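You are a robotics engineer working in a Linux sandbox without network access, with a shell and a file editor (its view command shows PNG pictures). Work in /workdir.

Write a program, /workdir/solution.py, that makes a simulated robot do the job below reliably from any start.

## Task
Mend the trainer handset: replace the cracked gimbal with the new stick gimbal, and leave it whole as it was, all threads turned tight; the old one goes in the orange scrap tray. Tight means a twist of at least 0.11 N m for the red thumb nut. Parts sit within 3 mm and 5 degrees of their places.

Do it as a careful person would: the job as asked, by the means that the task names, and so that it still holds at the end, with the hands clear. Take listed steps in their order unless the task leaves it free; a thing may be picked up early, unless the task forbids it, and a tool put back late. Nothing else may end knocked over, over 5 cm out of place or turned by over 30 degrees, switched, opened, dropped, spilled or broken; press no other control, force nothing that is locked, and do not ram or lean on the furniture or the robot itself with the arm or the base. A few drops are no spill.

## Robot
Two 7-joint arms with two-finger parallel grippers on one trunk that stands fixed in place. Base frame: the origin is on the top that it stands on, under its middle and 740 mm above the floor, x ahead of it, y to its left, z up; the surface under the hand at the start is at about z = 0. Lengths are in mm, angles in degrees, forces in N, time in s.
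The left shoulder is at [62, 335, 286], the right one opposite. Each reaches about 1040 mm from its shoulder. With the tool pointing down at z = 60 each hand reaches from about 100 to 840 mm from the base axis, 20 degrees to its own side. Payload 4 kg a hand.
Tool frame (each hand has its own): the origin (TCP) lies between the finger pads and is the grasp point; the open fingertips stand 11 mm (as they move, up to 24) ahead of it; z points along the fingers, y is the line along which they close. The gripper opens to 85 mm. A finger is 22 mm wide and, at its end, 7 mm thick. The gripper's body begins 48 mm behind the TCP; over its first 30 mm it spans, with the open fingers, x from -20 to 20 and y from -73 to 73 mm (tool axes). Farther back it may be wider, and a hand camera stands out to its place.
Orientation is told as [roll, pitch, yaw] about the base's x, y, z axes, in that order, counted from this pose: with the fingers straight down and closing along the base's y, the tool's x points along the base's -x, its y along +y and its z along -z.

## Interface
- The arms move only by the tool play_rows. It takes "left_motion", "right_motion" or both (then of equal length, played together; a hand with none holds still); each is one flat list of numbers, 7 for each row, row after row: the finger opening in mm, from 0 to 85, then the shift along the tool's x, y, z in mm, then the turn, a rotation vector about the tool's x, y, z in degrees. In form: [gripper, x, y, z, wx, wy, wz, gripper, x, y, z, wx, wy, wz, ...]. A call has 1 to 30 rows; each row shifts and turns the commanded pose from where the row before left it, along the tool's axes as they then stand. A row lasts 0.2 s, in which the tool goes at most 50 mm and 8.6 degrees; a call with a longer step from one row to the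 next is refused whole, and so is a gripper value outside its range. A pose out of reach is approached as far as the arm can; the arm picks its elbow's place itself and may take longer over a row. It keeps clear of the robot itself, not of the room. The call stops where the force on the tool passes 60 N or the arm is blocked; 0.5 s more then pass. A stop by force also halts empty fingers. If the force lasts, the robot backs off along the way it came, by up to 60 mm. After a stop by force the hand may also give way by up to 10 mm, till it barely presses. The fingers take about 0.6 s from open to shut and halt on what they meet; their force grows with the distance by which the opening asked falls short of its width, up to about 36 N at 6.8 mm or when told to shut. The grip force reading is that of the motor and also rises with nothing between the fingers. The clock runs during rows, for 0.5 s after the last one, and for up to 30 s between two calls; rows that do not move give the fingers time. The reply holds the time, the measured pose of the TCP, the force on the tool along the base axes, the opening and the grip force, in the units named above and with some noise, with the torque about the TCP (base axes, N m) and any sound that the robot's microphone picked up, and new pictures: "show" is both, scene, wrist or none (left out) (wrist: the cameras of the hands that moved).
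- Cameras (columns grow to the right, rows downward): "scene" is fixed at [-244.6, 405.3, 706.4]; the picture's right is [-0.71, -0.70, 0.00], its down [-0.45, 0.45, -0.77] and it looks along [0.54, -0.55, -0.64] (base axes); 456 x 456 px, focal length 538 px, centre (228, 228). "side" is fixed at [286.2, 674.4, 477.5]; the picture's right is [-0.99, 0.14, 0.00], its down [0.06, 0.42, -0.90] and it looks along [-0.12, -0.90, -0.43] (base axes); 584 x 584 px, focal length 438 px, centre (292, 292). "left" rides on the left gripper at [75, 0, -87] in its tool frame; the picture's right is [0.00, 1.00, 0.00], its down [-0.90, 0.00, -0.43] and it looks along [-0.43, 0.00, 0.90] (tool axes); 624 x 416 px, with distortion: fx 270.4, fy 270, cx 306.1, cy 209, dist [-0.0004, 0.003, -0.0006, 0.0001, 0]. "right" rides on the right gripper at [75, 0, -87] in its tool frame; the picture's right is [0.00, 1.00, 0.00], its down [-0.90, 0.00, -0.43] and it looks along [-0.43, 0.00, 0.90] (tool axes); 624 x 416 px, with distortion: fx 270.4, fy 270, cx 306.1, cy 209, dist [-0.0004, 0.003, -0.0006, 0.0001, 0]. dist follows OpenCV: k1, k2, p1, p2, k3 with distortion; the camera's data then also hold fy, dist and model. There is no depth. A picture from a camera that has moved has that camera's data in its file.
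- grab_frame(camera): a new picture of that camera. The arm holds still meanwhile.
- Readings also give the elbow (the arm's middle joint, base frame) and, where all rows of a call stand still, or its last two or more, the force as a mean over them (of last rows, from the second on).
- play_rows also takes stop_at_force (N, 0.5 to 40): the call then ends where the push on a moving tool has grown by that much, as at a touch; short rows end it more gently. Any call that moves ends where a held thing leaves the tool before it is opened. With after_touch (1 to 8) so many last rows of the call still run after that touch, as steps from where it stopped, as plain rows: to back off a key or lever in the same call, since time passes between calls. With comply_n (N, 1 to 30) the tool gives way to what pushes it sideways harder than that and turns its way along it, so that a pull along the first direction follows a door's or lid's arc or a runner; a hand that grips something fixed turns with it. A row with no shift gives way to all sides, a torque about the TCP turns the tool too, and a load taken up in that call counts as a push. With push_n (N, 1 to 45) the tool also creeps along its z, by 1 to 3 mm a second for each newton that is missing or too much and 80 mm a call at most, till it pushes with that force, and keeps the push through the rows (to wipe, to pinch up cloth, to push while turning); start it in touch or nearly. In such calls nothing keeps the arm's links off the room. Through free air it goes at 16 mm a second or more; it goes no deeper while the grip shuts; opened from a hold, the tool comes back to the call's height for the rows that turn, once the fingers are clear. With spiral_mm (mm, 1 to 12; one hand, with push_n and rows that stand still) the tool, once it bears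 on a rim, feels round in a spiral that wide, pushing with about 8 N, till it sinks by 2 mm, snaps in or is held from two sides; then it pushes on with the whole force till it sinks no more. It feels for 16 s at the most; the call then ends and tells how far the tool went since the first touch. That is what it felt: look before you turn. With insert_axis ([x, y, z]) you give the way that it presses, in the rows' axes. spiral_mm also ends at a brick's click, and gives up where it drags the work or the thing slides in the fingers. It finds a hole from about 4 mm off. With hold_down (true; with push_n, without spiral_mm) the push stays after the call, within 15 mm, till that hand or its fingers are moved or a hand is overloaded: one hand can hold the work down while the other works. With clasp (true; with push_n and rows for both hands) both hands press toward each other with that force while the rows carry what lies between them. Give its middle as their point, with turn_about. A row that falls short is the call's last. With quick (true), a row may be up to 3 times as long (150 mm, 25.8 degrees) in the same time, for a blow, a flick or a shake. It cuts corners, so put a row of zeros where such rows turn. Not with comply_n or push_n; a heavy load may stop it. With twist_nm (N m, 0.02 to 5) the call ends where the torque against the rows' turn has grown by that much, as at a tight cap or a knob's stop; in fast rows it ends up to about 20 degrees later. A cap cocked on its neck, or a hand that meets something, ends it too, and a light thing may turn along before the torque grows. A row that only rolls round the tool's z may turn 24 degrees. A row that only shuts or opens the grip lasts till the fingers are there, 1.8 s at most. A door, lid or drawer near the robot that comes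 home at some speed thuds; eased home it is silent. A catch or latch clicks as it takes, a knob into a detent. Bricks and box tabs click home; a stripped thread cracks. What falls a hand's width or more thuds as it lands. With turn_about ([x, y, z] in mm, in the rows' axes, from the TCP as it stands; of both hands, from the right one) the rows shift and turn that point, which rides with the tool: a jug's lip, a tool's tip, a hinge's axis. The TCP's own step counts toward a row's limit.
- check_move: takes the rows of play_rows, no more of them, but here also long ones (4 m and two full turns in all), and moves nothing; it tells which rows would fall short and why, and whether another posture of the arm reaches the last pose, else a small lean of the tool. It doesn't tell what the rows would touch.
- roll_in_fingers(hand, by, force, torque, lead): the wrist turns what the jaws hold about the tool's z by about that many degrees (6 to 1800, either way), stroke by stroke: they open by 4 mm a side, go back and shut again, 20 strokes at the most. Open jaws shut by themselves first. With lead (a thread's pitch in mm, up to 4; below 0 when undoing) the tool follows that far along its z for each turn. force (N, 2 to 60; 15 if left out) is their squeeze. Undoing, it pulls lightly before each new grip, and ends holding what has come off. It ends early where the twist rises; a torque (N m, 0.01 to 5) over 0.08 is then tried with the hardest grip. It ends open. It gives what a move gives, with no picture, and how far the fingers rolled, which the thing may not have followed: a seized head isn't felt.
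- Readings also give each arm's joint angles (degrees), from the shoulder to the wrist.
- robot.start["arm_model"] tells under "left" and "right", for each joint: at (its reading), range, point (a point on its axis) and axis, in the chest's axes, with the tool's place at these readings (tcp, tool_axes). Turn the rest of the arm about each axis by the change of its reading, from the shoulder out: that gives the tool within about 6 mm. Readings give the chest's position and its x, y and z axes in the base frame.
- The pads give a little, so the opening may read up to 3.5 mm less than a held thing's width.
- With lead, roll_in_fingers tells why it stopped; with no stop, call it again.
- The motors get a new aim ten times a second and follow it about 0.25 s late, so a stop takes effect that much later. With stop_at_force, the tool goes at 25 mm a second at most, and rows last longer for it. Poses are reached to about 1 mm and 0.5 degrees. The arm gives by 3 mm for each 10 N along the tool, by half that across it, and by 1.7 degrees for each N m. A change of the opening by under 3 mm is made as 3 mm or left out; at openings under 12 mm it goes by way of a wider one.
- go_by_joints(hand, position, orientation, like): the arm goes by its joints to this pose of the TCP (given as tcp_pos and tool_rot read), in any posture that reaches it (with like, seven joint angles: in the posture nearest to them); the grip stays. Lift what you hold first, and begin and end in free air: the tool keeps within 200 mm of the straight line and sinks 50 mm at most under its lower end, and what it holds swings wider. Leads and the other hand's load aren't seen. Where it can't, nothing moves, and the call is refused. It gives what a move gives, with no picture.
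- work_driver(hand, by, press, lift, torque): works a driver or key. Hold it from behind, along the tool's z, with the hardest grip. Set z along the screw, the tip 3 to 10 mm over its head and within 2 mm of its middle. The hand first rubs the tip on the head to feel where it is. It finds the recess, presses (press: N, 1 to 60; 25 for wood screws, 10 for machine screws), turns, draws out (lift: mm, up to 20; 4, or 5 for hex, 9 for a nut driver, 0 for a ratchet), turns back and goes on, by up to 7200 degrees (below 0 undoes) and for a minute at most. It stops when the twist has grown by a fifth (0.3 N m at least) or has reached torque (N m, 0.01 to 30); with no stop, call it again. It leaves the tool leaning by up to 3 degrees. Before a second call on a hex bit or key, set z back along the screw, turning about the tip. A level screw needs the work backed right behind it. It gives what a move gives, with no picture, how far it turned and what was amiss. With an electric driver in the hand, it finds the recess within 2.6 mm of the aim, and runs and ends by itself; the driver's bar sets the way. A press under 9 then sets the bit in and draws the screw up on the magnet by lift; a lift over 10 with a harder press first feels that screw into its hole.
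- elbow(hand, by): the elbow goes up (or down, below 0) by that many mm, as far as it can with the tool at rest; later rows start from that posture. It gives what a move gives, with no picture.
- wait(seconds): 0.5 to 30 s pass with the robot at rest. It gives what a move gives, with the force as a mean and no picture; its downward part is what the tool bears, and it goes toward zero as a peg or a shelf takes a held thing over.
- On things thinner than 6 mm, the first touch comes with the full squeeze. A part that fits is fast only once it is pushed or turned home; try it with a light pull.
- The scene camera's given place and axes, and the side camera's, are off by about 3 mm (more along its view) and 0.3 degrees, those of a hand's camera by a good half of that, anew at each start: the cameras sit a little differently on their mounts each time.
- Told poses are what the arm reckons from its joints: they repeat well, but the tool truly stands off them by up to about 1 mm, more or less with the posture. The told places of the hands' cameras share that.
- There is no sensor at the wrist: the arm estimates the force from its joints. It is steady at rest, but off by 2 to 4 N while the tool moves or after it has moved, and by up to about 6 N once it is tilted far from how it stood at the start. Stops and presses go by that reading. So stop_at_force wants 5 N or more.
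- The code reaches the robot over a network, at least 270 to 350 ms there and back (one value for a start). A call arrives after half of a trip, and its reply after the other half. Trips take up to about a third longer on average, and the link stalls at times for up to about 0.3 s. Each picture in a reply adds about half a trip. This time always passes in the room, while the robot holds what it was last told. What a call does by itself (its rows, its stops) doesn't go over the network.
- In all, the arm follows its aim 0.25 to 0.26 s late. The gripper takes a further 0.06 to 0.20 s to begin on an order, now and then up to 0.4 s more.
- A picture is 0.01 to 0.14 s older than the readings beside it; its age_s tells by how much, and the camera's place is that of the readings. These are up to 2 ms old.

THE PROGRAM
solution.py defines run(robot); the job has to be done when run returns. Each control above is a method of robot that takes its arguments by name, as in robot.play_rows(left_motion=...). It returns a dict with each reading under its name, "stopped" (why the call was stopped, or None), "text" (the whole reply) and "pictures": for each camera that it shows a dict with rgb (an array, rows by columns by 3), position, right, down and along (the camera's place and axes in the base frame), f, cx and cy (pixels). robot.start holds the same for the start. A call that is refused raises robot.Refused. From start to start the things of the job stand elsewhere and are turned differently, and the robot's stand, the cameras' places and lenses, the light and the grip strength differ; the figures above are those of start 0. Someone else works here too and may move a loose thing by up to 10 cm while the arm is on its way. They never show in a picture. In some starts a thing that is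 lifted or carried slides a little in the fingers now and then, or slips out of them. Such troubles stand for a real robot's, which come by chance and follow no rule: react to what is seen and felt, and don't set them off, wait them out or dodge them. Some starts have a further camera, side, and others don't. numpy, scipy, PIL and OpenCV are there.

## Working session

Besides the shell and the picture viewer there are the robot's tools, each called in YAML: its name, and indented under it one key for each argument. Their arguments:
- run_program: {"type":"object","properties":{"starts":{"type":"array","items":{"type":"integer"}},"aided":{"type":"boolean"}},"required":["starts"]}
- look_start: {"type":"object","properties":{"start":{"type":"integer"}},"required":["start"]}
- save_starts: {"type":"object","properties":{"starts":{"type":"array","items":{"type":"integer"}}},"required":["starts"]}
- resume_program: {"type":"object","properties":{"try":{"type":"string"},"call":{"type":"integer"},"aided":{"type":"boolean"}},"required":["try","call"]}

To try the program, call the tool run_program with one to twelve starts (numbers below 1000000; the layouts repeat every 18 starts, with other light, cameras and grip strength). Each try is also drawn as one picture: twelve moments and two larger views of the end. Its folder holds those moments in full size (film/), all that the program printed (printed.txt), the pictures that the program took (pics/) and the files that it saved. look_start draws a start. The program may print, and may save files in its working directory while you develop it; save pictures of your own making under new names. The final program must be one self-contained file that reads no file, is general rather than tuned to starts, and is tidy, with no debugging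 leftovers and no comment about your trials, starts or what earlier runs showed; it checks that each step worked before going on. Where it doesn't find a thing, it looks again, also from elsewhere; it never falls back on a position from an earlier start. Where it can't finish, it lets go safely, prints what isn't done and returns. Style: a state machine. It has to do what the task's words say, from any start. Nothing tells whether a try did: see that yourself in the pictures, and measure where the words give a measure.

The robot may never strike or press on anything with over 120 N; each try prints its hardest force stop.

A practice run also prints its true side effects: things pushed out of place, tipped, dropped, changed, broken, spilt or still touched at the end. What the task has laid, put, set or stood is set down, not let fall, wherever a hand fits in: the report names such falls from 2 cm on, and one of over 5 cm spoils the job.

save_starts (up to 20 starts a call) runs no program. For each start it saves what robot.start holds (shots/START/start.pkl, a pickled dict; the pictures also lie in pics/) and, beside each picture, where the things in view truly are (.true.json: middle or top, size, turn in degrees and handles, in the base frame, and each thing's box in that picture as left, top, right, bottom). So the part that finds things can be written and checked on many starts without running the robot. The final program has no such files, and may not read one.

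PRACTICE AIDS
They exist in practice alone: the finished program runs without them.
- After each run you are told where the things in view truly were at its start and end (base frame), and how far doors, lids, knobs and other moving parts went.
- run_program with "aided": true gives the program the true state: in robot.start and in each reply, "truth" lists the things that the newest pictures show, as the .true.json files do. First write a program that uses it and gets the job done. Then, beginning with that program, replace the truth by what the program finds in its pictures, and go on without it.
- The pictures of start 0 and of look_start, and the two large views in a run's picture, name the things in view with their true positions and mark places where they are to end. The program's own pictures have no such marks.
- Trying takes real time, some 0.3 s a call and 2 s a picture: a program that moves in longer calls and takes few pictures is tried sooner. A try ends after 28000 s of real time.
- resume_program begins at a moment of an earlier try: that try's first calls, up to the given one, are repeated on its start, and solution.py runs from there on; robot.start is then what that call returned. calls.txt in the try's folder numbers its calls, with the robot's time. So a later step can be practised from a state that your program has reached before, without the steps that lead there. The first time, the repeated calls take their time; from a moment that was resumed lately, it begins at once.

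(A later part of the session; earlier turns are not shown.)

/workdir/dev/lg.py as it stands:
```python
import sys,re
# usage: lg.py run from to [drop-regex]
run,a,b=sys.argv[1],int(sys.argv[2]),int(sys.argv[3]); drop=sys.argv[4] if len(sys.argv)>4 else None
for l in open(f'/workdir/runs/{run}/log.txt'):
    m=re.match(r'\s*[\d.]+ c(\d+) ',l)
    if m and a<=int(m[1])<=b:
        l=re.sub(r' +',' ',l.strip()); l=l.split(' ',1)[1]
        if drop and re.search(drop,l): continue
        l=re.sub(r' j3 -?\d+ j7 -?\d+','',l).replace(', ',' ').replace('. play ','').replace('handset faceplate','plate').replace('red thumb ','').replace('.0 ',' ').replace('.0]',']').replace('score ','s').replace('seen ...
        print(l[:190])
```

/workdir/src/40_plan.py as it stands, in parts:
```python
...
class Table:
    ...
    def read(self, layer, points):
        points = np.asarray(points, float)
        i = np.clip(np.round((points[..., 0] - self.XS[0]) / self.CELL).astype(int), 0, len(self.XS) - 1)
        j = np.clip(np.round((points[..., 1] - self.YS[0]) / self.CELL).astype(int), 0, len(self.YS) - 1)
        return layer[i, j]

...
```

```bash
cd /workdir && python dev/lg.py 016_start13 212 395 'TRUE (stick|crack|orange|blue)|look|travel|approach|w 3[12]' | cut -c1-150
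```

```text
c213 fit PLATE <444.3 459.5 -38 y-5.2> d [-0.1 0.1 0. ] [0. 0. 0.] s0.99 v0.98
c215 fit PLATE <444.4 459.9 -38 y-5.2> d [0.1 0.4 0. ] [ 0. 0. -0.] s0.95 v0.70
c218 l 1 [444.7 459.9 30.9] [0 0 -95.2] F [-1.5 0.6 -0.9] M 0.08 w 12.0
c219 TRUE plate [445 459 10] y-5 t0
c219 fit PLATE <444.5 459 -38.3 y-5.3> d [-0.2 -0.9 -0.5] [-0.4 0. -0.1] s0.95 v0.67
c219 fetch -> (13.03,left,<0 0 68.7 y-90.0>,<301.2 56 0 y-72.8>)
c219 insert handset <0 0 0 y0.0> 16.00
c219 bring_over handset <0 0 0 y0.0> 20.00
c219 carry <301.2 56 0 y-72.8>
c220 l 3 [444.6 459.5 44.8] [0 0 -95.3] F [-1.9 0.3 -0.5] M -0.12 w 12.0
c221 l 24 [300.7 55.7 110.5] [0 0.1 -162.8] F [-1.8 0.4 0.6] M -0.02 w 12.0
c222 TRUE plate [301 55 90] y-73 t0
c222 fit PLATE <300.1 55.6 41.2 y-72.7> d [ 0.1 0.1 -0.1] [ 0.1 -0.2 0.2] s0.91 v0.67
c222 fit BODY <301.3 56.4 0 y-72.8> d [-0.3 0.2 0. ] [0. 0. 0.] s0.79 v0.27
c223 l 5 [12] [301.3 56 88.4] [0.1 0.1 -162.7] F [-0.9 1.3 0.7] M 0.1 w 12.0
c224 TRUE plate [301 56 68] y-73 t0
c224 fit PLATE <300.6 56.2 19.2 y-72.6> d [-0.3 0.2 -0. ] [ 0.1 -0.1 0.2] s0.93 v0.67
c224 fit BODY <301.2 56.3 0 y-72.8> d [ 0.1 -0.1 0. ] [ 0. 0. -0.1] s0.87 v0.26
c225 l 1 [12] [301.4 56.2 88.5] [0.1 0.1 -162.7] F [-1 1.4 0.8] M 0.09 w 12.0
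c225 lower <301.2 56.3 0 y-72.8>
c226 l 17 [6] [301.6 56.6 69.3] [0 0 -162.7] F [-1.8 1.7 -1.1] M 0.07 w 12 STOP stopped in row 16 (left hand): the force on the tool changed by as muc
c226 lower -> 0.60
c226 release <301.2 56.3 0 y-72.8> handset
c230 TRUE plate [301 56 48] y-73 t0
c230 check_seated faceplate . 2
c230 fit CLOSED <300.9 56.1 0 y-72.6> d [ 0.1 -0.4 0. ] [0. 0. 0.2] s0.97 v0.64
c230 fit PLATE <300.7 56 -0 y-72.6> d [ 0.1 -0.2 -0. ] [-0.3 -0.1 0. ] s0.96 v0.89
c230 ===== DO_UP_NUTS real 761
c230 start_nut thumb nut <0 -51 41 y0.0>
c230 fetch thumb nut . . (left) left
c230 plan -> (8.15,left,<0 0 27.3 y180.0>,<252.2 40.9 46 y-56.4>)
c230 pick_up thumb nut (8.15,left,<0 0 27.3 y180.0>,<252.2 40.9 46 y-56.4>)
c233 fit NUT <354.6 -109.9 0 y-72.8> d [-0.2 -0.1 0. ] [0. 0. 0.] s0.85 v1.00
c235 fit NUT <355.1 -110.4 0 y-72.8> d [0.7 0.3 0. ] [0. 0. 0.] s1.00 v1.00
c238 l 1 [355.2 -110.3 27.2] [0 0 107.1] F [-1.4 1.2 0] M -0.04 w 21.6
c239 TRUE nut [355 -110 7] y-36 t0
c239 fit NUT <355.5 -111.1 0.7 y-72.9> d [0.9 0. 0.8] [0. 0.1 0. ] s0.97 v0.75
c239 fetch -> (8.15,left,<0 0 27.3 y180.0>,<252.2 40.9 46 y-56.4>)
c239 insert handset <-0 -51 46 y16.3> 8.00
c239 bring_over handset <-0 -51 46 y16.3> 12.00
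c239 carry <252.2 40.9 46 y-56.4>
c240 l 3 [355.6 -110.5 41.1] [0 0 107.1] F [-0.4 0.1 0.2] M -0.13 w 21.6
c241 l 12 [252.6 41.2 107.8] [0.2 0.2 123.8] F [-1.7 1.7 0.4] M 0.05 w 21.6
c242 TRUE nut [252 41 87] y-19 t0
c242 fit NUT <252.5 40.5 80.4 y-56.2 t2.8> d [-0.4 -0.4 -0.9] [-2.2 -1.3 0. ] s0.81 v0.78
c242 fit CLOSED <300.9 56.5 0 y-72.7> d [-0.3 0.2 0. ] [ 0. 0. -0.] s0.92 v0.54
c243 l 5 [12] [252.1 41.3 85.2] [0.2 0.1 123.7] F [-3.2 1 0.7] M 0.02 w 21.6
c244 TRUE nut [252 41 65] y-19 t0
c244 fit NUT <252.2 41.2 58.4 y-56.3 t1.4> d [-0.7 0.1 -0.3] [ 1.5 0.1 -0. ] s1.00 v0.75
c244 fit CLOSED <300.8 56.4 0 y-72.7> d [ 0.1 -0.2 0. ] [0. 0. 0.] s0.95 v0.52
c245 l 1 [12] [252.1 41.3 85.5] [0.2 0.1 123.7] F [-3.2 1 0.7] M 0.02 w 21.6
c245 lower <252.1 41.2 46 y-56.4>
c246 l 12 [6] [251.9 41.5 73.1] [0.3 0.1 123.7] F [-1 2.2 3.1] M -0.03 w 21.6 STOP stopped in row 12 (left hand): the force on the tool changed by as 
c246 lower -> -0.20
c247 l 12 [4] [251.5 41.5 72.6] [0.7 0.1 -16.3] F [-3.6 1.9 2.5] M 0.04 w 21.6
c247 run_down thumb nut
c247 turn_nut thumb nut 140.00 -280.00
c249 TRUE plate [300 56 48] y-73 t0
c249 TRUE nut [252 41 53] y-163 t0
c249 fit CLOSED <300.1 56.5 0 y-73.0> d [-0.2 -0.6 0. ] [ 0. 0. -0.3] s0.98 v0.54
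c252 l 1 [251.7 41.4 72.6] [0 -0.1 -96.5] F [-2 -1.3 -0.6] M -0.04 w 20.4
c253 l 24 [0.12] [251.7 41.4 72.5] [0 -0.1 -111.9] F [-0.8 0.6 0.4] M 0.08 w 20.4 STOP stopped in row 3 (left hand): the torque grew by the amount ask
c253 turn_nut -> (-15.60,stopped in row 3 (left hand): the torque grew by the amount asked; the commanded pose is n)
c253 turn_nut thumb nut 140.00 -280.00
c255 TRUE nut [252 41 53] y-179 t0
c255 fit CLOSED <299.8 56.5 0 y-72.9> d [-0.2 -0.3 0. ] [0. 0. 0.] s0.95 v0.70
c257 l 1 [251.8 41.1 72.8] [0 -0.1 -96.1] F [-1.4 -0.4 1.3] M 0.02 w 21.6
c258 l 24 [0.12] [252 41.2 72.3] [-0.1 -0.2 -16.3] F [-1.4 2.7 0.9] M -0.11 w 21.6
c258 turn_nut -> (-279.90,None)
c258 turn_nut thumb nut 140.00 -280.00
c260 TRUE nut [252 41 52] y-96 t0
c260 fit CLOSED <299.7 56.2 0 y-72.9> d [ 0.3 -0.2 0. ] [0. 0. 0.1] s0.98 v0.55
c262 l 1 [251.6 41.6 71.8] [0.1 -0.1 -96.2] F [-2 1.6 0.4] M 0.12 w 22.1
c263 l 24 [0.12] [251.4 41.3 70.9] [0.1 -0.4 -16.3] F [-1.2 0.1 -0.2] M -0.04 w 22.1
c263 turn_nut -> (-279.32,None)
c263 turn_nut thumb nut 140.00 -280.00
c265 TRUE nut [252 41 52] y-16 t0
c265 fit CLOSED <299.7 56.2 0 y-72.9> d [-0. 0. 0.] [ 0. 0. -0.] s0.98 v0.55
c267 l 1 [251.8 41.7 71.1] [0.1 -0.1 -96.4] F [-0.7 -0.1 0.5] M -0.01 w 21.6
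c268 l 24 [0.12] [251.9 41.4 71.1] [0 0.1 -148.5] F [-2.9 0.1 -0.6] M 0.07 w 21.6 STOP stopped in row 5 (left hand): the torque grew by the amount ask
c268 turn_nut -> (-51.97,stopped in row 5 (left hand): the torque grew by the amount asked; the commanded pose is n)
c268 turn_nut thumb nut 140.00 -280.00
c270 TRUE nut [252 41 51] y-69 t0
c270 fit CLOSED <299.6 56.4 0 y-72.9> d [-0.2 -0. 0. ] [ 0. 0. -0.] s0.95 v0.68
c272 l 1 [251.6 41.6 71] [0.1 0 -96.4] F [-3.2 -0.2 -0.3] M -0.07 w 20.4
c273 l 24 [0.12] [251.8 41.6 71] [0.2 0.1 -116.4] F [-2 1.7 -0.9] M -0.03 w 20.4 STOP stopped in row 4 (left hand): the torque grew by the amount aske
c273 turn_nut -> (-19.79,stopped in row 4 (left hand): the torque grew by the amount asked; the commanded pose is n)
c273 turn_nut thumb nut 140.00 -280.00
c275 TRUE nut [252 41 51] y-93 t0
c275 fit CLOSED <300.1 56.5 0 y-72.9> d [0.1 0.4 0. ] [0. 0. 0.] s0.95 v0.71
c277 l 1 [251.6 41.7 71.3] [0.2 0.1 -96.6] F [-2.2 -0.1 0.4] M 0.04 w 22.1
c278 l 24 [0.12] [251.4 41.5 70.6] [0.4 0.3 -16.8] F [-2.8 1.7 1.3] M -0.03 w 22.1
c278 turn_nut -> (-280.36,None)
c278 turn_nut thumb nut 140.00 -280.00
c280 TRUE nut [252 41 51] y-12 t0
c280 fit CLOSED <299.9 56.5 0 y-73.0> d [ 0. -0.1 0. ] [ 0. 0. -0.1] s0.98 v0.54
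c282 l 1 [251.2 41.7 70.4] [0.1 0.3 -96.7] F [-3.2 -1.6 1.1] M -0.06 w 22.1
c283 l 24 [0.12] [251.3 41.7 70.4] [0 0.2 -126.5] F [-2.9 0 -0.1] M 0.06 w 21.6 STOP stopped in row 4 (left hand): the torque grew by the amount asked
c283 turn_nut -> (-30.08,stopped in row 4 (left hand): the torque grew by the amount asked; the commanded pose is n)
c283 turn_nut thumb nut 140.00 -280.00
c285 TRUE nut [252 41 51] y-42 t0
c285 fit CLOSED <299.9 56.6 0 y-73.1> d [-0.1 -0. 0. ] [ 0. 0. -0.1] s0.94 v0.71
c287 l 1 [251.3 42 70.6] [0.1 0.2 -96.8] F [-1.8 -1 1.2] M -0.14 w 21.6
c288 l 24 [0.12] [251.5 41.9 70.5] [0.1 0.2 -126.3] F [-1.6 -0.8 -0.1] M -0.08 w 21.6 STOP stopped in row 4 (left hand): the torque grew by the amount
c288 turn_nut -> (-29.66,stopped in row 4 (left hand): the torque grew by the amount asked; the commanded pose is n)
c288 turn_nut thumb nut 140.00 -280.00
c290 TRUE nut [252 41 51] y-71 t0
c290 fit CLOSED <299.8 56.6 0 y-73.1> d [-0.1 -0.1 0. ] [0. 0. 0.] s0.94 v0.71
c292 l 1 [251.3 42.2 71] [0.2 0.2 -96.5] F [-2.4 0.8 -0.6] M 0.1 w 20.4
c293 l 24 [0.12] [251.5 42.1 70.2] [0 0.3 -16.8] F [-3.9 2.5 0.1] M 0.08 w 20.4
c293 turn_nut -> (-280.60,None)
c293 turn_nut thumb nut 140.00 -280.00
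c295 TRUE nut [252 42 50] y6 t0
c295 fit CLOSED <300 56.7 0 y-73.3> d [0. 0.2 0. ] [ 0. 0. -0.2] s0.98 v0.54
c297 l 1 [251.7 42 69.8] [0.2 0.4 -96.3] F [0 -0.2 0.5] M 0.16 w 21.1
c298 l 24 [0.12] [251.5 42.1 69.2] [0.2 0.1 -16.4] F [-1.5 0.9 0.2] M -0.02 w 20.4
c298 turn_nut -> (-280.22,None)
c298 turn_nut thumb nut 140.00 -280.00
c300 TRUE nut [252 42 49] y96 t0
c300 fit CLOSED <300 56.7 0 y-73.3> d [-0. -0. 0.] [ 0. 0. -0.] s0.98 v0.53
c302 l 1 [251.5 41.6 69.1] [0.3 0.1 -96.5] F [-2.3 -0.2 1.1] M -0.09 w 21.1
c303 l 24 [0.12] [251.3 42.2 68.8] [-0.2 0.4 158] F [-0.7 1 1] M 0.01 w 20.4 STOP stopped in row 10 (left hand): the torque grew by the amount asked; 
c303 turn_nut -> (-105.43,stopped in row 10 (left hand): the torque grew by the amount asked; the commanded pose is )
c303 tighten thumb nut
c303 turn_nut thumb nut 60.00 -15
c305 TRUE nut [252 42 49] y0 t0
c305 fit CLOSED <300.1 56.8 0 y-73.3> d [-0.1 0.1 0. ] [0. 0. 0.] s0.98 v0.49
c307 l 1 [251.8 42 69] [-0.1 0.4 -176.8] F [-3 0.4 0.4] M 0.03 w 22.1
c308 l 4 [251.6 42.2 69] [-0.1 0.4 168.4] F [-1.9 0 -0.9] M 0.01 w 22.1
c308 turn_nut -> (-15.03,None)
c309 TRUE plate [300 57 48] y-73 t0
c309 TRUE nut [252 42 49] y-15 t0
c309 fit CLOSED <300 56.8 0 y-73.4> d [-0. -0. 0.] [ 0. 0. -0.1] s0.96 v0.48
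c310 l 2 [251.6 42.2 69] [-0.1 0.4 160.4] F [-1.2 -0.3 -0.3] M -0.03 w 22.1
c311 TRUE nut [252 42 49] y-23 t0
c311 fit CLOSED <300 56.8 0 y-73.4> d [-0. -0.1 0. ] [ 0. 0. -0.1] s0.96 v0.49
c312 l 2 [251.6 42.2 68.9] [0 0.4 152.3] F [-1.8 0.5 1.4] M 0.02 w 22.1
c313 TRUE nut [252 42 49] y-31 t0
c313 fit CLOSED <300.2 56.9 0 y-73.4> d [-0. 0.1 0. ] [ 0. 0. -0.1] s0.96 v0.51
c314 l 2 [251.6 42.1 68.9] [0 0.4 144.5] F [-1.3 -0.7 0.2] M -0.11 w 22.1
c315 TRUE nut [252 42 49] y-39 t0
c315 fit CLOSED <300.1 56.7 0 y-73.4> d [0.1 0.1 0. ] [ 0. 0. -0.1] s0.94 v0.50
c316 l 2 [251.6 42.1 68.9] [0 0.4 136.4] F [-0.2 -0.6 0.9] M 0 w 22.1
c317 TRUE nut [252 42 49] y-47 t0
c317 fit CLOSED <300.1 56.8 0 y-73.4> d [ 0. -0. 0.] [ 0. 0. -0.1] s0.95 v0.48
c318 l 2 [251.5 42.1 68.9] [0 0.4 128.6] F [-2 -0.6 -0.9] M -0.06 w 22.1
c319 TRUE nut [252 42 49] y-55 t0
c319 fit CLOSED <299.9 56.9 0 y-73.4> d [-0.1 -0.1 0. ] [ 0. 0. -0.1] s0.91 v0.55
c320 l 2 [251.5 42.1 68.9] [0 0.4 120.6] F [-2.5 1 0.4] M -0.12 w 22.1
c321 TRUE nut [252 42 49] y-63 t0
c321 fit CLOSED <300 56.8 0 y-73.4> d [-0. -0.1 0. ] [ 0. 0. -0.1] s0.94 v0.55
c322 l 2 [251.4 42 68.8] [-0.2 0.3 112.5] F [-1.8 -0.1 -0.4] M -0.01 w 22.1
c323 TRUE nut [252 42 49] y-71 t0
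c323 fit CLOSED <300 56.8 0 y-73.4> d [-0. -0. 0.] [ 0. 0. -0.1] s0.94 v0.58
c324 l 2 [251.4 42 68.8] [-0.3 0.3 104.4] F [-1.3 -0.2 -0.2] M 0.08 w 22.1
c324 !! a thumb nut is not tight yet
c324 recover
c325 l 1 [251.3 42.1 68.8] [-0.3 0.3 104.4] F [-1.4 0 -0.5] M 0.08 w 33.6
c326 l 3 [251.2 42.5 150.7] [-0.4 0.4 104.3] F [0.1 1.1 -1.6] M -0.03 w 33.6
c326 ===== DO_UP_NUTS real 1041
c326 run_down thumb nut
c327 . go_b l 0 [251.4 42.1 149.8] [0 -0.2 123.5] F [-1.1 2.2 1.1] M -0.04 w 33.6
c328 l 1 [251.5 41.9 149.8] [0 -0.2 123.4] F [-1.4 1.9 0.9] M -0.02 w 33.6
c329 TRUE nut [252 42 49] y-79 t0
c329 fit CLOSED <299.9 56.9 0 y-73.4> d [-0.1 -0.1 0. ] [ 0. 0. -0.1] s0.97 v0.68
c330 l 12 [12] [251.3 42.1 90.5] [0 -0.2 123.4] F [-1.9 -1 -0.3] M -0.04 w 33.6
c331 fit CLOSED <299.9 56.8 0 y-73.4> d [ 0. -0. 0.] [ 0. 0. -0.] s0.96 v0.61
c332 l 1 [12] [251.3 42.1 90.3] [0 -0.2 123.4] F [-2.2 -0.5 -0.3] M -0.04 w 33.6
c333 l 5 [12] [251.3 42.3 68.6] [0 -0.2 123.4] F [-1.2 1.5 -0.1] M 0.07 w 33.6
c333 turn_nut thumb nut 140.00 -280.00
c334 l 1 [251.3 42.2 68.4] [0 -0.2 123.4] F [-1.4 1.7 -0.2] M 0.06 w 33.6
c335 fit CLOSED <299.9 56.8 0 y-73.4> d [0. 0. 0.] [ 0. 0. -0.] s0.91 v0.60
c336 l 12 [251.1 42.1 67.8] [0.1 0 -96.3] F [-2 -0.7 0.8] M -0.01 w 33.6
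c337 l 1 [251.3 41.5 68.9] [0.1 -0.1 -96.4] F [0.2 0 0.6] M -0.06 w 20.4
c338 l 24 [0.12] [250.6 41.9 68.9] [0.2 -0.1 -111.6] F [-0.8 -0.5 -1.3] M -0.13 w 20.4 STOP stopped in row 3 (left hand): the torque grew by the amoun
c338 turn_nut -> (-15.09,stopped in row 3 (left hand): the torque grew by the amount asked; the commanded pose is n)
c338 tighten thumb nut
c338 turn_nut thumb nut 60.00 -15
c340 TRUE plate [300 57 48] y-74 t0
c340 TRUE nut [251 42 49] y-90 t0
c340 fit CLOSED <299.3 57.4 0 y-73.6> d [-0.7 -0.4 0. ] [ 0. 0. -0.2] s0.97 v0.68
c342 l 1 [250.9 42 68.9] [0 0 -176.4] F [-3.3 2.6 1.2] M 0.13 w 22.1
c343 l 4 [251 42 68.9] [0.1 -0.2 168.7] F [-1.9 0 -2.1] M -0.04 w 22.1
c343 turn_nut -> (-14.90,None)
c344 TRUE nut [251 42 49] y-104 t0
c344 fit CLOSED <299.9 56.7 0 y-73.4> d [0.8 0.3 0. ] [0. 0. 0.2] s0.97 v0.47
c345 l 2 [251 42.1 68.8] [0.2 -0.2 160.8] F [-1 0.7 0.2] M -0.03 w 22.1
c346 TRUE nut [251 42 49] y-112 t0
c346 fit CLOSED <299.8 56.6 0 y-73.4> d [0.9 0.2 0. ] [0. 0. 0.2] s0.94 v0.49
c347 l 2 [251.1 42.1 68.8] [0.4 -0.2 152.6] F [-1.7 0.3 0.7] M -0.05 w 22.1
c348 TRUE nut [251 42 49] y-120 t0
c348 fit CLOSED <299.7 56.4 0 y-73.4> d [1.1 0.1 0. ] [0. 0. 0.2] s0.96 v0.51
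c349 l 2 [251.1 42.2 68.8] [0.4 -0.2 144.5] F [-1.1 -1.6 0.9] M 0.04 w 22.1
c350 TRUE nut [251 42 49] y-129 t0
c350 fit CLOSED <299.5 56.7 0 y-73.4> d [0.7 0. 0. ] [0. 0. 0.2] s0.95 v0.49
c351 l 2 [251.1 42.2 68.8] [0.4 -0.2 136.5] F [-2.1 1.7 -3] M -0.07 w 22.1
c352 TRUE nut [251 42 49] y-137 t0
c352 fit CLOSED <299.5 56.3 0 y-73.3> d [ 1.1 -0.1 0. ] [0. 0. 0.3] s0.90 v0.48
c353 l 2 [251.1 42.2 68.7] [0.4 -0.2 128.5] F [-1.5 0.4 0.1] M 0.21 w 22.1
c354 TRUE nut [251 42 49] y-145 t0
c354 fit CLOSED <299.6 56.7 0 y-73.4> d [0.7 0.1 0. ] [0. 0. 0.2] s0.91 v0.54
c355 l 2 [251.2 42.2 68.7] [0.4 -0.2 120.9] F [-0.6 -0.6 0.7] M 0.18 w 22.1
c356 TRUE nut [251 42 49] y-152 t0
c356 fit CLOSED <299.3 56.4 0 y-73.4> d [ 0.9 -0.3 0. ] [0. 0. 0.2] s0.91 v0.55
c357 l 2 [251.1 42.3 68.7] [0.3 0.2 112.7] F [-1.1 -0.2 0.1] M 0 w 22.1
c358 TRUE nut [251 42 49] y-161 t0
c358 fit CLOSED <299.6 56.7 0 y-73.4> d [0.7 0.1 0. ] [0. 0. 0.2] s0.94 v0.58
c359 l 2 [251.1 42.3 68.6] [0.2 0.2 104.6] F [-1.2 0.2 1.1] M -0.17 w 22.1
c359 !! a thumb nut is not tight yet
c359 recover
c360 l 1 [251.1 42.3 68.6] [0.2 0.2 104.6] F [-1.4 0 0.6] M -0.15 w 33.6
c361 l 3 [251.2 42.3 150] [0.1 0.3 104.5] F [-1.1 0.2 0.1] M -0.14 w 33.6
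c361 ===== DO_UP_NUTS real 1117
c361 run_down thumb nut
c362 . go_b l 0 [250.4 42.7 149.9] [-0.1 0 123.5] F [0.3 1.4 1.3] M -0.13 w 33.6
c363 l 1 [250.4 42.8 149.8] [-0.1 0 123.4] F [0.2 1.2 1.4] M -0.14 w 33.6
c364 TRUE nut [251 42 49] y-169 t0
c364 fit CLOSED <299.4 56.6 0 y-73.4> d [ 0.8 -0.1 0. ] [0. 0. 0.2] s0.97 v0.68
c365 l 12 [12] [250.6 42 90.4] [-0.1 -0.1 124] F [0.3 0.2 0] M 0 w 33.6
c366 fit CLOSED <299.5 56.4 0 y-73.4> d [0.2 0. 0. ] [ 0. 0. -0.] s0.95 v0.61
c367 l 1 [12] [250.5 42 90.3] [-0.1 0 124] F [0.3 0.1 0.1] M -0.01 w 33.6
c368 l 5 [12] [250.7 41.8 68.5] [-0.1 -0.1 123.9] F [-1.9 0.4 2.1] M 0.1 w 33.6
c368 turn_nut thumb nut 140.00 -280.00
c369 l 1 [250.7 41.9 68.3] [-0.1 0 124] F [-1.9 0.3 2] M 0.11 w 33.6
c370 fit CLOSED <299.4 56.5 0 y-73.4> d [-0.1 -0.1 0. ] [ 0. 0. -0.] s0.92 v0.60
c371 l 12 [250.6 41.6 68.5] [0.2 0 -96.3] F [-0.7 0.7 0.3] M 0.03 w 33.6
c372 l 1 [250.8 41.6 68.7] [0.3 0 -96.3] F [-1.3 0.6 3] M -0.05 w 20.4
c373 l 24 [0.12] [250.4 42.1 68.5] [0.1 0 -173.2] F [-1.9 0.8 -1.2] M 0.09 w 20.4 STOP stopped in row 8 (left hand): the torque grew by the amount ask
c373 turn_nut -> (-76.74,stopped in row 8 (left hand): the torque grew by the amount asked; the commanded pose is n)
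c373 tighten thumb nut
c373 turn_nut thumb nut 60.00 -15
c375 TRUE nut [251 42 49] y119 t0
c375 fit CLOSED <299.4 56.7 0 y-73.4> d [-0.2 0.1 0. ] [ 0. 0. -0.] s1.00 v0.57
c377 l 1 [250.6 42.1 68.5] [0.1 0.1 -176.2] F [-2 1.5 0.4] M 0.11 w 20.4
c378 l 4 [250.6 42.2 68.5] [0 0.1 168.7] F [-1.4 0.9 1.2] M -0.08 w 20.4
c378 turn_nut -> (-14.73,None)
c379 TRUE nut [251 42 49] y102 t0
c379 fit CLOSED <299.5 56.3 0 y-73.4> d [ 0.4 -0. 0. ] [ 0. 0. -0.] s0.96 v0.47
c380 l 2 [250.6 42.2 68.5] [0 0.1 160.7] F [0.1 1.6 0.6] M 0.02 w 20.4
c381 TRUE nut [251 42 49] y94 t0
c381 fit CLOSED <299.6 56.5 0 y-73.4> d [0.2 0.1 0. ] [ 0. 0. -0.] s0.96 v0.49
c382 l 2 [250.6 42.2 68.5] [0 0.1 152.9] F [0.6 1.8 0.4] M 0 w 20.4
c383 TRUE nut [251 42 49] y86 t0
c383 fit CLOSED <299.5 56.4 0 y-73.4> d [ 0.4 -0. 0. ] [ 0. 0. -0.] s0.96 v0.51
c384 l 2 [250.6 42.2 68.4] [0 0.1 145] F [-1 0.3 -0.4] M -0.1 w 20.4
c385 TRUE nut [251 42 49] y78 t0
c385 fit CLOSED <299.6 56.6 0 y-73.4> d [0.2 0.1 0. ] [ 0. 0. -0.] s0.96 v0.50
c386 l 2 [250.6 42.3 68.4] [0 0.1 136.8] F [-1.1 1.2 0] M 0.07 w 20.4
c387 TRUE nut [251 42 49] y70 t0
c387 fit CLOSED <299.5 56.6 0 y-73.4> d [0.1 0.1 0. ] [ 0. 0. -0.] s0.90 v0.48
c388 l 2 [250.6 42.3 68.4] [0 0.1 128.8] F [-1.7 -0.2 -0.4] M 0.05 w 20.4
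c389 TRUE nut [251 42 49] y62 t0
c389 fit CLOSED <299.3 56.5 0 y-73.4> d [ 0.2 -0.2 0. ] [ 0. 0. -0.] s0.91 v0.53
c390 l 2 [250.7 42.3 68.4] [0 0.1 120.6] F [-1.2 2.5 0] M 0.16 w 20.4
c391 TRUE nut [251 42 49] y54 t0
c391 fit CLOSED <299.4 56.6 0 y-73.4> d [ 0.1 -0. 0. ] [ 0. 0. -0.] s0.91 v0.55
c392 l 2 [250.7 42.3 68.4] [0 0.1 112.6] F [-1.2 0 1] M 0.02 w 20.4
c393 TRUE nut [251 42 49] y46 t0
c393 fit CLOSED <299.5 56.3 0 y-73.4> d [ 0.4 -0. 0. ] [ 0. 0. -0.1] s0.93 v0.58
c394 l 2 [250.7 42.3 68.3] [0 0.1 104.6] F [-1.4 -0.5 -0.1] M 0.01 w 20.4
c394 !! a thumb nut is not tight yet
c394 recover
```

```bash
cd /workdir && for s in 5 1 2; do echo "start $s"; grep "=====\|!!" runs/016_start$s/log.txt | sed 's/  */ /g' | awk '{$1="";print}' | uniq | cut -c1-70 | sed 's/ real.*//; s/=====//' | tr '\n' ';'; echo; done
```

```text
start 5
 c0  SURVEY; c8  MAKE_ROOM; c8  INSPECT; c17  UNDO_NUTS; c152  LIFT_PLATE; c168  SCRAP_OLD; c180 !! the cracked gimbal has slid in the fingers; c188  SCRAP_OLD; c200 !! the cracked gimbal has slid in the fingers; c208  SCRAP_OLD; c220 !! the cracked gimbal has slid in the fingers; c228  SCRAP_OLD; c248  FIT_NEW; c268  FIT_PLATE; c288  DO_UP_NUTS; c389 !! a thumb nut is not tight yet; c391  DO_UP_NUTS; c417 !! the handset is not where it was; c422  DO_UP_NUTS; c437 !! the handset has moved; c439  DO_UP_NUTS; c450 !! the fingers missed the thumb nut; c452  DO_UP_NUTS; c463 !! the fingers missed the thumb nut; c465  DO_UP_NUTS; c476 !! the fingers missed the thumb nut; c478  DO_UP_NUTS; c489 !! the fingers missed the thumb nut;
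start 1
 c0  SURVEY; c10  MAKE_ROOM; c26  INSPECT; c36  UNDO_NUTS; c181  LIFT_PLATE; c197  SCRAP_OLD; c209 !! the cracked gimbal has slid in the fingers; c217  SCRAP_OLD; c229 !! the cracked gimbal has slid in the fingers; c237  SCRAP_OLD; c249 !! the cracked gimbal has slid in the fingers; c257  SCRAP_OLD; c269 !! the cracked gimbal has slid in the fingers; c277  SCRAP_OLD; c297  FIT_NEW; c317  FIT_PLATE; c331 !! the faceplate has slid in the fingers; c339  FIT_PLATE; c349 !! the left hand was stopped: stopped in row 3 (left hand): the ; c354  FIT_PLATE; c374  DO_UP_NUTS; c478 !! a thumb nut does not come down; c480  DO_UP_NUTS; c528 !! a thumb nut is not tight yet; c530  DO_UP_NUTS; c544 !! the handset has moved; c546  DO_UP_NUTS; c679 !! a thumb nut is not tight yet; c681  DO_UP_NUTS; c714 !! a thumb nut is not tight yet; c716  DO_UP_NUTS; c741  PUT_BACK; c741  CHECK;
start 2
 c0  SURVEY; c9  MAKE_ROOM; c26  INSPECT; c35  UNDO_NUTS; c170  LIFT_PLATE; c187  SCRAP_OLD; c220 !! the cracked gimbal has slid in the fingers; c228  SCRAP_OLD; c240 !! the cracked gimbal has slid in the fingers; c248  SCRAP_OLD; c260 !! the cracked gimbal has slid in the fingers; c268  SCRAP_OLD; c282 !! the scrap tray is not where it was; c292  SCRAP_OLD; c312  FIT_NEW; c342 !! the new gimbal has slid in the fingers; c350  FIT_NEW; c362 !! the new gimbal has slid in the fingers; c370  FIT_NEW; c390  FIT_PLATE; c410  DO_UP_NUTS; c422 !! the thumb nut has slid in the fingers; c430  DO_UP_NUTS; c531 !! a thumb nut is not tight yet; c533  DO_UP_NUTS; c571 !! the handset has moved; c573  DO_UP_NUTS; c576 !! the handset has moved; c576  DO_UP_NUTS; c613 !! the thumb nut has slid in the fingers; c621  DO_UP_NUTS; c706  PUT_BACK; c723  CHECK;
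```

```bash
cd /workdir && python dev/lg.py 016_start5 174 246 'TRUE (stick|nut|red|orange|blue|handset)|look (l|r)|travel|approach|w 6|fetch|plan' | cut -c1-150 | head -75; python dev/lg.py 016_start5 408 465 'TRUE (stick|crack|orange|blue)|look|travel|approach' | cut -c1-150
```

```text
c176 r 1 [296 -32.3 48] [-0.1 0 -67.9] F [-0.5 0.3 0.1] M 0.04 w 48.0
c177 fit GIMBAL <295.7 -31.1 14.3 y-67.5 t0.8> d [-1.2 0.3 -0.1] [-0.1 0.8 0.4] s0.64 v0.81
c177 bring_over scrap tray <0 0 4 y180.0> 32
c177 carry <319.3 -228.5 4 y-93.4>
c178 r 9 [296.2 -32.1 101.3] [-0.1 0.1 -67.9] F [0.4 -1.8 -2.5] M -0.24 w 48.0
c179 r 11 [318.8 -228.8 77.4] [0.3 -0.1 -93.3] F [0 0.9 0.4] M -0.22 w 48.0
c179 look_past_load
c180 TRUE cracked gimbal [319 -229 69] y-93 t0
c180 fit GIMBAL <320.1 -228.5 43 y-93.1> d [ 0.8 0.8 -0.7] [-0.1 -1.1 -0.2] s0.93 v0.81
c180 !! the cracked gimbal has slid in the fingers
c180 !! the cracked gimbal has slid in the fingers
c180 recover
c181 r 1 [319.2 -228.6 77.2] [0.3 -0.1 -93.2] F [-0.2 1.4 0.1] M -0.17 w 48.0
c181 park [ 319.2 -228.6 77.2]
c181 set_down <355 -395 -0 y-127.0>
c181 carry <355 -395 -0 y-127.0>
c182 r 1 [319.2 -228.6 77.2] [0.3 -0.1 -93.2] F [-0.2 1.4 0.2] M -0.17 w 48.0
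c183 r 10 [354.6 -394.5 46.9] [0.2 -0.1 -127] F [0.3 2.2 0.5] M -0.02 w 48.0
c183 lower <355 -395 -0 y-127.0>
c184 r 13 [6] [355 -394.6 34] [0.3 -0.1 -126.9] F [0.1 0.7 1.4] M -0.17 w 48 STOP stopped in row 11 (right hand): the force on the tool changed by as 
c184 lower -> 0.40
c184 release <355 -395 -0 y-127.0>
c188 TRUE cracked gimbal [355 -394 26] y-127 t0
c188 fit GIMBAL <355.6 -394.1 0 y-126.6> d [-1. -0.1 0. ] [0. 0. 0.4] s0.93 v1.00
c188 ===== SCRAP_OLD real 678
c188 pick_up cracked gimbal (7.95,right,<0 0 33.6 y-90.0>,<319.3 -228.5 4 y-93.4>)
c191 fit GIMBAL <355.5 -394.1 0 y-126.2> d [ 0. -0. 0.] [0. 0. 0.3] s0.99 v1.00
c193 fit GIMBAL <356 -394.5 0 y-126.5> d [0. 0.6 0. ] [ 0. 0. -0.3] s0.94 v1.00
c196 r 1 [355.8 -394.5 33.9] [0 -0.1 143.5] F [0.7 2.2 0.8] M -0.02 w 48.0
c197 fit GIMBAL <356.1 -394.1 -0.1 y-126.8> d [-0.5 0. -0.4] [-0.2 0.1 -0.3] s0.95 v0.81
c197 bring_over scrap tray <0 0 4 y180.0> 32
c197 carry <319.3 -228.5 4 y-93.4>
c198 r 3 [355.9 -395 47.6] [0 -0.1 143.5] F [-1 1 -2.8] M -0.14 w 48.0
c199 r 10 [318.8 -228.6 76.9] [0.1 0.1 176.7] F [0.4 0 0.2] M -0.1 w 48.0
c199 look_past_load
c200 TRUE cracked gimbal [318 -229 69] y-94 t0
c200 fit GIMBAL <318.5 -229 43 y-93.8> d [ 0.9 -0.4 0.1] [ 0. 0.1 -0.2] s0.93 v0.81
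c200 !! the cracked gimbal has slid in the fingers
c200 !! the cracked gimbal has slid in the fingers
c200 recover
c201 r 1 [318.8 -228.9 77] [0 0.1 176.6] F [0.6 0.1 0.4] M -0.11 w 48.0
c201 park [ 318.8 -228.9 77. ]
c201 set_down <355 -395 -0 y-127.2>
c201 carry <355 -395 -0 y-127.2>
c202 r 1 [318.8 -228.9 77] [0 0.1 176.6] F [0.6 0.1 0.5] M -0.11 w 48.0
c203 r 10 [354.3 -395.2 47.2] [-0.1 -0.1 143.1] F [-0.5 2.2 0.6] M -0.07 w 48.0
c203 lower <355 -395 -0 y-127.2>
c204 r 13 [6] [355.4 -395.1 34] [0 -0.1 142.6] F [-1.1 0.6 0.5] M -0.09 w 48 STOP stopped in row 13 (right hand): the force on the tool changed by as 
c204 lower -> 0.40
c204 release <355 -395 -0 y-127.2>
c208 TRUE cracked gimbal [355 -395 26] y-128 t0
c208 fit GIMBAL <355.5 -394.4 0 y-127.1> d [-0.7 0.1 0. ] [0. 0. 0.] s0.97 v1.00
c208 ===== SCRAP_OLD real 719
c208 pick_up cracked gimbal (7.93,right,<0 0 33.6 y-90.0>,<319.3 -228.5 4 y-93.4>)
c211 fit GIMBAL <355.5 -394.3 0 y-127.5> d [-0.1 -0.1 0. ] [ 0. 0. -0.3] s0.97 v1.00
c213 fit GIMBAL <355.4 -394.6 0 y-127.6> d [0.3 0.1 0. ] [ 0. 0. -0.1] s0.94 v1.00
c216 r 1 [355.4 -394.8 33.8] [0 -0.1 142.6] F [1.2 0.6 2] M -0.18 w 48.0
c217 fit GIMBAL <355.4 -394.2 -0.1 y-127.4> d [-0.5 -0.3 -0.3] [-0.2 0.3 -0. ] s0.93 v0.81
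c217 bring_over scrap tray <0 0 4 y180.0> 32
c217 carry <319.3 -228.5 4 y-93.4>
c218 r 3 [355.4 -395.1 47.3] [0 -0.1 142.6] F [0 -0.4 -1] M -0.15 w 48.0
c219 r 10 [318.5 -228.2 77.2] [-0.2 0 176.6] F [0.5 0.8 1.1] M -0.11 w 48.0
c219 look_past_load
c220 TRUE cracked gimbal [318 -229 70] y-93 t0
c220 fit GIMBAL <318.4 -228.4 43.5 y-93.6 t0.6> d [0.7 0.2 0.2] [ 0.1 0.1 -0.2] s0.93 v0.81
c220 !! the cracked gimbal has slid in the fingers
c220 !! the cracked gimbal has slid in the fingers
c220 recover
c221 r 1 [318.5 -228.6 77.3] [-0.2 0 176.5] F [0.7 0.9 1.3] M -0.12 w 48.0
c221 park [ 318.5 -228.6 77.3]
c221 set_down <355 -395 -0 y-127.4>
c221 carry <355 -395 -0 y-127.4>
c222 r 1 [318.6 -228.6 77.4] [-0.2 0 176.5] F [0.7 0.8 1.2] M -0.12 w 48.0
c223 r 10 [354.2 -395.1 46.9] [0 0 142.5] F [-0.5 3.3 -0.4] M -0.18 w 48.0
c223 lower <355 -395 -0 y-127.4>
c408 r 24 [0.12] [230.6 -6.8 68.2] [0.2 -0.1 -13.4] F [-0.6 0.6 0.9] M -0.17 w 21.1 STOP stopped in row 5 (right hand): the torque grew by the amount 
c408 turn_nut -> (-35.60,stopped in row 5 (right hand): the torque grew by the amount asked; the commanded pose is )
c408 tighten thumb nut
c408 turn_nut thumb nut 60.00 -15
c409 r 1 [230.6 -6.8 68.2] [0.2 -0.1 -13.3] F [-0.6 0.7 1] M -0.19 w 32.0
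c410 TRUE plate [278 12 48] y-69 t0
c410 TRUE nut [231 -7 48] y17 t0
c410 fit CLOSED <278.4 12.1 0 y-68.5> d [-0.7 -0.3 0. ] [ 0. 0. -0.5] s0.98 v0.55
c411 r 4 [231.2 -7.2 68.9] [-0.1 0 -57.9] F [0.7 -0.5 0.6] M -0.17 w 32.0
c412 r 1 [230.7 -7.4 68.4] [-0.1 0 -57.6] F [-0.2 -0.6 0.5] M -0.07 w 21.1
c413 r 4 [231.1 -6.7 68.3] [0 -0.2 -72.5] F [-1.9 2 2] M 0.12 w 21.1
c413 turn_nut -> (-14.58,None)
c414 TRUE plate [281 6 48] y-76 t0
c414 TRUE nut [231 -6 48] y5 t0
c414 fit CLOSED <278.2 12 0 y-66.2> d [-0. -0.2 0. ] [0. 0. 2.3] s0.13 v0.59
c415 r 1 [231.2 -6.9 68.2] [-0.1 0 -72.7] F [-0.6 0.7 1] M -0.1 w 32.3
c416 r 5 [12] [231.2 -7.1 90.6] [-0.1 0 -72.7] F [0.1 1 -0.8] M -0.13 w 32.3
c417 check_seated thumb nut . 2
c417 fit CLOSED <278.2 14 0 y-67.2> d [-1.9 0.5 0. ] [0. 0. 1.4] s0.14 v0.60
c417 spot handset (.) [278.4 12.1 0. ] 140.00
c417 spot -> False
c417 !! the handset is not where it was
c417 !! the handset is not where it was
c417 recover
c418 r 1 [231.1 -7 90.4] [-0.1 0 -72.7] F [0.1 1 -0.8] M -0.14 w 44.5
c419 r 2 [231 -7.4 151] [0.1 0 -72.7] F [-0.4 0.6 0.3] M -0.22 w 44.5
c419 seek handset
c420 . go_b r 0 [435.4 -304.7 660.7] [-0.1 33.1 -176.5] F [0.4 2 -0.9] M -0.42 w 44.5
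c421 . go_b l 0 [279.8 -51 369.6] [0.1 -0.1 119.8] F [-2.6 0.3 -1.8] M 0.13 w 85.1
c422 spot handset (.)
c422 spot -> True
c422 ===== DO_UP_NUTS real 1273
c422 run_down thumb nut
c423 . go_b l 0 [405.9 181.9 660.2] [0.2 33.1 157.2] F [-2.5 0.5 0.5] M 0.15 w 85.1
c424 . go_b r 0 [231.1 -7.3 150] [-0.2 0.3 -118] F [-0.3 1.2 0.6] M 0.04 w 44.5
c425 r 1 [230.8 -7.1 149.6] [0.3 0.2 -118] F [-1.9 0.4 0.2] M -0.01 w 32.3
c426 fit CLOSED <281.3 6.4 0 y-76.3> d [-1.2 0.8 0. ] [0. 0. 0.1] s0.99 v0.71
c427 r 12 [12] [231.9 -5.8 90.5] [0.3 0.2 -118] F [-1 0 2.3] M 0.05 w 32.3
c428 fit CLOSED <281.4 6.3 0 y-76.3> d [0.1 0. 0. ] [ 0. 0. -0.] s0.95 v0.71
c429 r 1 [12] [231.9 -5.8 90.2] [0.3 0.2 -118] F [-0.9 0 2.2] M 0.05 w 32.3
c430 r 5 [12] [231.4 -5.9 67.8] [0.3 0.1 -118] F [-0.5 0.3 1] M 0.13 w 32.3
c430 turn_nut thumb nut 140.00 -280.00
c431 r 1 [231.7 -5.7 68.3] [0.3 0.2 -118] F [-0.5 0 0.7] M 0.11 w 32.3
c432 fit CLOSED <281.2 6.2 0 y-76.3> d [ 0. -0.2 0. ] [0. 0. 0.] s0.96 v0.71
c433 r 12 [231.4 -6.1 68.2] [0.2 -0.1 22.1] F [-0.5 0.8 0.6] M -0.1 w 32.3
c434 r 1 [231.4 -5.4 68.3] [0.2 -0.2 22.2] F [-1.6 0.5 3.1] M -0.03 w 20.8
c435 r 24 [0.12] [232 -6.4 68.2] [0.1 0 21.1] F [0.6 -0.6 2.4] M -0.28 w 20.5 STOP stopped in row 2 (right hand): the torque grew by the amount asked;
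c435 turn_nut -> (-0.87,stopped in row 2 (right hand): the torque grew by the amount asked; the commanded pose is )
c435 tighten thumb nut
c435 turn_nut thumb nut 60.00 -15
c436 r 1 [230.8 -5.7 68.2] [0 0 21.8] F [1.8 0.3 0.5] M -0.19 w 32.3
c437 TRUE plate [282 0 48] y-82 t0
c437 TRUE nut [231 -7 48] y-1 t0
c437 fit CLOSED <281.4 4.8 0 y-81.9> d [ 1.4 -0.1 0. ] [ 0. 0. -5.6] s0.58 v0.43
c437 spot handset (.) [281.2 6.2 0. ] 140.00
c437 spot -> True
c437 !! the handset has moved
c437 !! the handset has moved
c437 recover
c438 r 1 [230.9 -5.7 68.2] [0 0 21.8] F [1.9 0.4 0.5] M -0.18 w 44.5
c439 r 3 [230.5 -6 149.9] [0 -0.1 21.8] F [-1.2 0.5 -0.8] M -0.04 w 44.5
c439 ===== DO_UP_NUTS real 1303
c439 run_down thumb nut
c440 . go_b r 0 [332.6 7.3 149.8] [-0.2 -0.1 -128.9] F [-0.6 1 0.3] M -0.23 w 44.5
c441 r 1 [332.6 7.3 149.7] [-0.2 -0.1 -128.9] F [-0.7 1 0.2] M -0.24 w 32.3
c442 fit CLOSED <282 0.6 0 y98.2> d [0.3 0.1 0. ] [0. 0. 0.] s0.78 v0.80
c443 r 12 [12] [332.6 7.7 90.3] [-0.2 -0.1 -128.9] F [0.3 1.8 2.1] M 0.01 w 32.3
c444 fit CLOSED <282.3 0.8 0 y98.3> d [ 0.2 -0.4 0. ] [0. 0. 0.1] s0.85 v0.62
c445 r 1 [12] [332.6 7.8 90.3] [-0.2 -0.1 -128.9] F [0.3 1.8 2] M 0 w 32.3
c446 r 5 [12] [332.6 7.6 67.7] [-0.2 -0.1 -128.9] F [-1.2 1.7 1.2] M -0.09 w 32.3
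c446 turn_nut thumb nut 140.00 -280.00
c447 r 1 [332.9 8.2 68.2] [-0.2 -0.1 -128.9] F [-1.2 1.6 1.3] M -0.09 w 32.3
c448 fit CLOSED <282.3 0.7 0 y98.2> d [-0.2 0. 0. ] [ 0. 0. -0.1] s0.88 v0.50
c449 r 12 [332.9 8.6 67.7] [0 0 11.3] F [0.6 0.7 0.5] M -0.19 w 32.3
c450 r 1 [333 8.5 68.6] [0 0 11] F [1 0.8 1.8] M -0.2 w 4.5
c450 !! the fingers missed the thumb nut
c450 !! the fingers missed the thumb nut
c450 recover
c451 r 1 [332.5 8.1 68] [0 0 11.1] F [0.4 -0.3 0.7] M -0.28 w 16.6
c452 r 3 [333.4 7.9 150.4] [0 -0.2 11] F [2.1 1 0.6] M -0.16 w 16.6
c452 ===== DO_UP_NUTS real 1325
c452 run_down thumb nut
c453 . go_b r 0 [332.9 7.7 149.4] [-0.1 0 -129] F [-1 -1.1 1.6] M -0.19 w 16.6
c454 r 1 [332.8 7.7 149.4] [-0.1 0 -128.9] F [-1.1 -1.1 1.7] M -0.19 w 32.0
c455 TRUE plate [282 1 48] y-82 t0
c455 fit CLOSED <282.4 1 0 y98.3> d [ 0.3 -0.1 0. ] [0. 0. 0.1] s0.77 v0.80
c456 r 12 [12] [332.5 8.7 89.8] [-0.1 0 -128.9] F [-0.4 0.9 1.6] M 0.06 w 32.0
c457 fit CLOSED <282.3 1.3 0 y98.4> d [0.3 0.1 0. ] [0. 0. 0.] s0.86 v0.59
c458 r 1 [12] [332.5 8.7 90] [-0.1 0 -128.9] F [-0.5 0.9 1.6] M 0.06 w 32.0
c459 r 5 [12] [332.4 8.1 67.8] [-0.1 0 -128.9] F [-0.4 0.6 1.9] M -0.24 w 32.0
c459 turn_nut thumb nut 140.00 -280.00
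c460 r 1 [332.6 8.4 68.2] [-0.1 0 -128.9] F [-0.3 0.7 1.9] M -0.25 w 32.0
c461 fit CLOSED <282.2 0.9 0 y98.4> d [-0.4 0.1 0. ] [0. 0. 0.] s0.87 v0.50
c462 r 12 [332.8 8.4 67.9] [0 -0.1 11.5] F [0.3 0.4 0.7] M -0.1 w 32.0
c463 r 1 [332.9 8.3 68] [-0.2 0 11.3] F [0.2 -1 1.2] M -0.17 w 4.5
c463 !! the fingers missed the thumb nut
c463 !! the fingers missed the thumb nut
c463 recover
c464 r 1 [332.5 9.2 68.3] [-0.2 -0.1 11.4] F [-0.3 1.1 -0.4] M -0.07 w 16.6
c465 r 3 [332.5 8.4 150.7] [-0.2 -0.2 11.3] F [-0.2 1.8 0.5] M -0.22 w 16.6
c465 ===== DO_UP_NUTS real 1350
c465 run_down thumb nut
```

```bash
cd /workdir && cat > solution.py <<'E'
def run(robot):
    def show(tag):
        r = robot.grab_frame(camera='right')
        T = [(t['name'][-5:], t['centre'][2], t['yaw']) for t in r['truth'] if 'centre' in t and ('plate' in t['name'] or 'nut' in t['name'])]
        print(tag, r['right_tcp_pos'][2], r['right_tool_rot'][2], r['right_force'][2], T[:2])
    def go(dz, a, n=1, g=0): robot.play_rows(right_motion=[g, 0, 0, -dz / n, 0, 0, -a / n] * n)
    show('start'); go(0.6, 0); show('pull')
    for i in range(5): go(0.1, 30, 3); show('turn')
    go(-1.0, 0); show('down1'); go(0, 24, 2); show('turn')
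    go(-0.6, 0); show('down2'); go(0, 24, 2); show('turn')
    go(-0.6, 0); show('down3'); go(0, 24, 2); show('turn')
    go(1.2, 0); show('up'); go(0, 24, 2); show('turn')
    go(0.8, 0); show('up'); go(0, 24, 2); show('turn')
E
sed -n 68,74p runs/016_start0/calls.txt
```

```text
68 196.0 s play_rows
69 196.4 s grab_frame
70 202.2 s play_rows
71 203.7 s play_rows
72 209.3 s play_rows
73 210.6 s play_rows
74 211.0 s grab_frame
```

resume_program:
  try: "016_start0"
  call: 71
  aided: true

```text
start 0: the program crashed; ended at 204 s after 1 calls; force stops 0; side effects: trainer nut0 is still touched; picture: runs/017_start0/film.png
truly, at the start (base frame, mm): blue handset body middle [265.0, -69.0, 27.0], turned -40.0 degrees; stick gimbal middle [221.0, -49.0, 40.0], turned -40.0 degrees; stick gimbal middle [85.0, 73.0, 26.0], turned 155.0 degrees; handset faceplate middle [257.0, -80.0, 48.0], turned -40.0 degrees; red thumb nut middle [224.0, -118.0, 48.0], turned -40.0 degrees; red thumb nut middle [290.0, -41.0, 48.0], turned -40.0 degrees; cracked gimbal middle [292.0, -110.0, 40.0], turned -40.0 degrees; orange scrap tray top [335.0, -306.0, 4.0], turned 101.0 degrees; leaflet middle [543.0, 10.0, 133.0], turned -91.0 degrees; orange scrap tray middle [335.0, -306.0, 15.0], turned -79.0 degrees
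truly, at the end (base frame, mm): blue handset body middle [265.0, -70.0, 27.0], turned -40.0 degrees; stick gimbal middle [221.0, -50.0, 40.0], turned -40.0 degrees; stick gimbal middle [85.0, 73.0, 26.0], turned 155.0 degrees; handset faceplate middle [256.0, -80.0, 48.0], turned -40.0 degrees; red thumb nut middle [224.0, -119.0, 53.0], turned -12.0 degrees; red thumb nut middle [289.0, -41.0, 48.0], turned -40.0 degrees; cracked gimbal middle [292.0, -111.0, 40.0], turned -40.0 degrees; orange scrap tray top [335.0, -306.0, 4.0], turned 101.0 degrees; orange scrap tray middle [335.0, -306.0, 15.0], turned -79.0 degrees; leaflet middle [543.0, 10.0, 133.0], turned -91.0 degrees
Traceback (most recent call last):
  File "solution.py", line 7, in run
    show('start'); go(0.6, 0); show('pull')
    ~~~~^^^^^^^^^
  File "solution.py", line 5, in show
    print(tag, r['right_tcp_pos'][2], r['right_tool_rot'][2], r['right_force'][2], T[:2])
               ~^^^^^^^^^^^^^^^^^
KeyError: 'right_tcp_pos'
```

```bash
cd /workdir && python - <<'E'
s=open('solution.py').read()
s=s.replace("print(tag, r['right_tcp_pos'][2], r['right_tool_rot'][2], r['right_force'][2], T[:2])","print(tag, R.get('right_tcp_pos',[0]*3)[2], R.get('right_tool_rot',[0]*3)[2], R.get('right_force',[0]*3)[2], T[:2])")
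s=s.replace("robot.play_rows(right_motion=[g, 0, 0, -dz / n, 0, 0, -a / n] * n)","R.update(robot.play_rows(right_motion=[g, 0, 0, -dz / n, 0, 0, -a / n] * n))").replace("def run(robot):\n","def run(robot):\n    R = {}\n").replace("go(0.1, 30, 3)","go(0.1, 24, 1)").replace("go(0, 24, 2)","go(0, 16, 2)")
open('solution.py','w').write(s)
E
```

```text
(no output)
```

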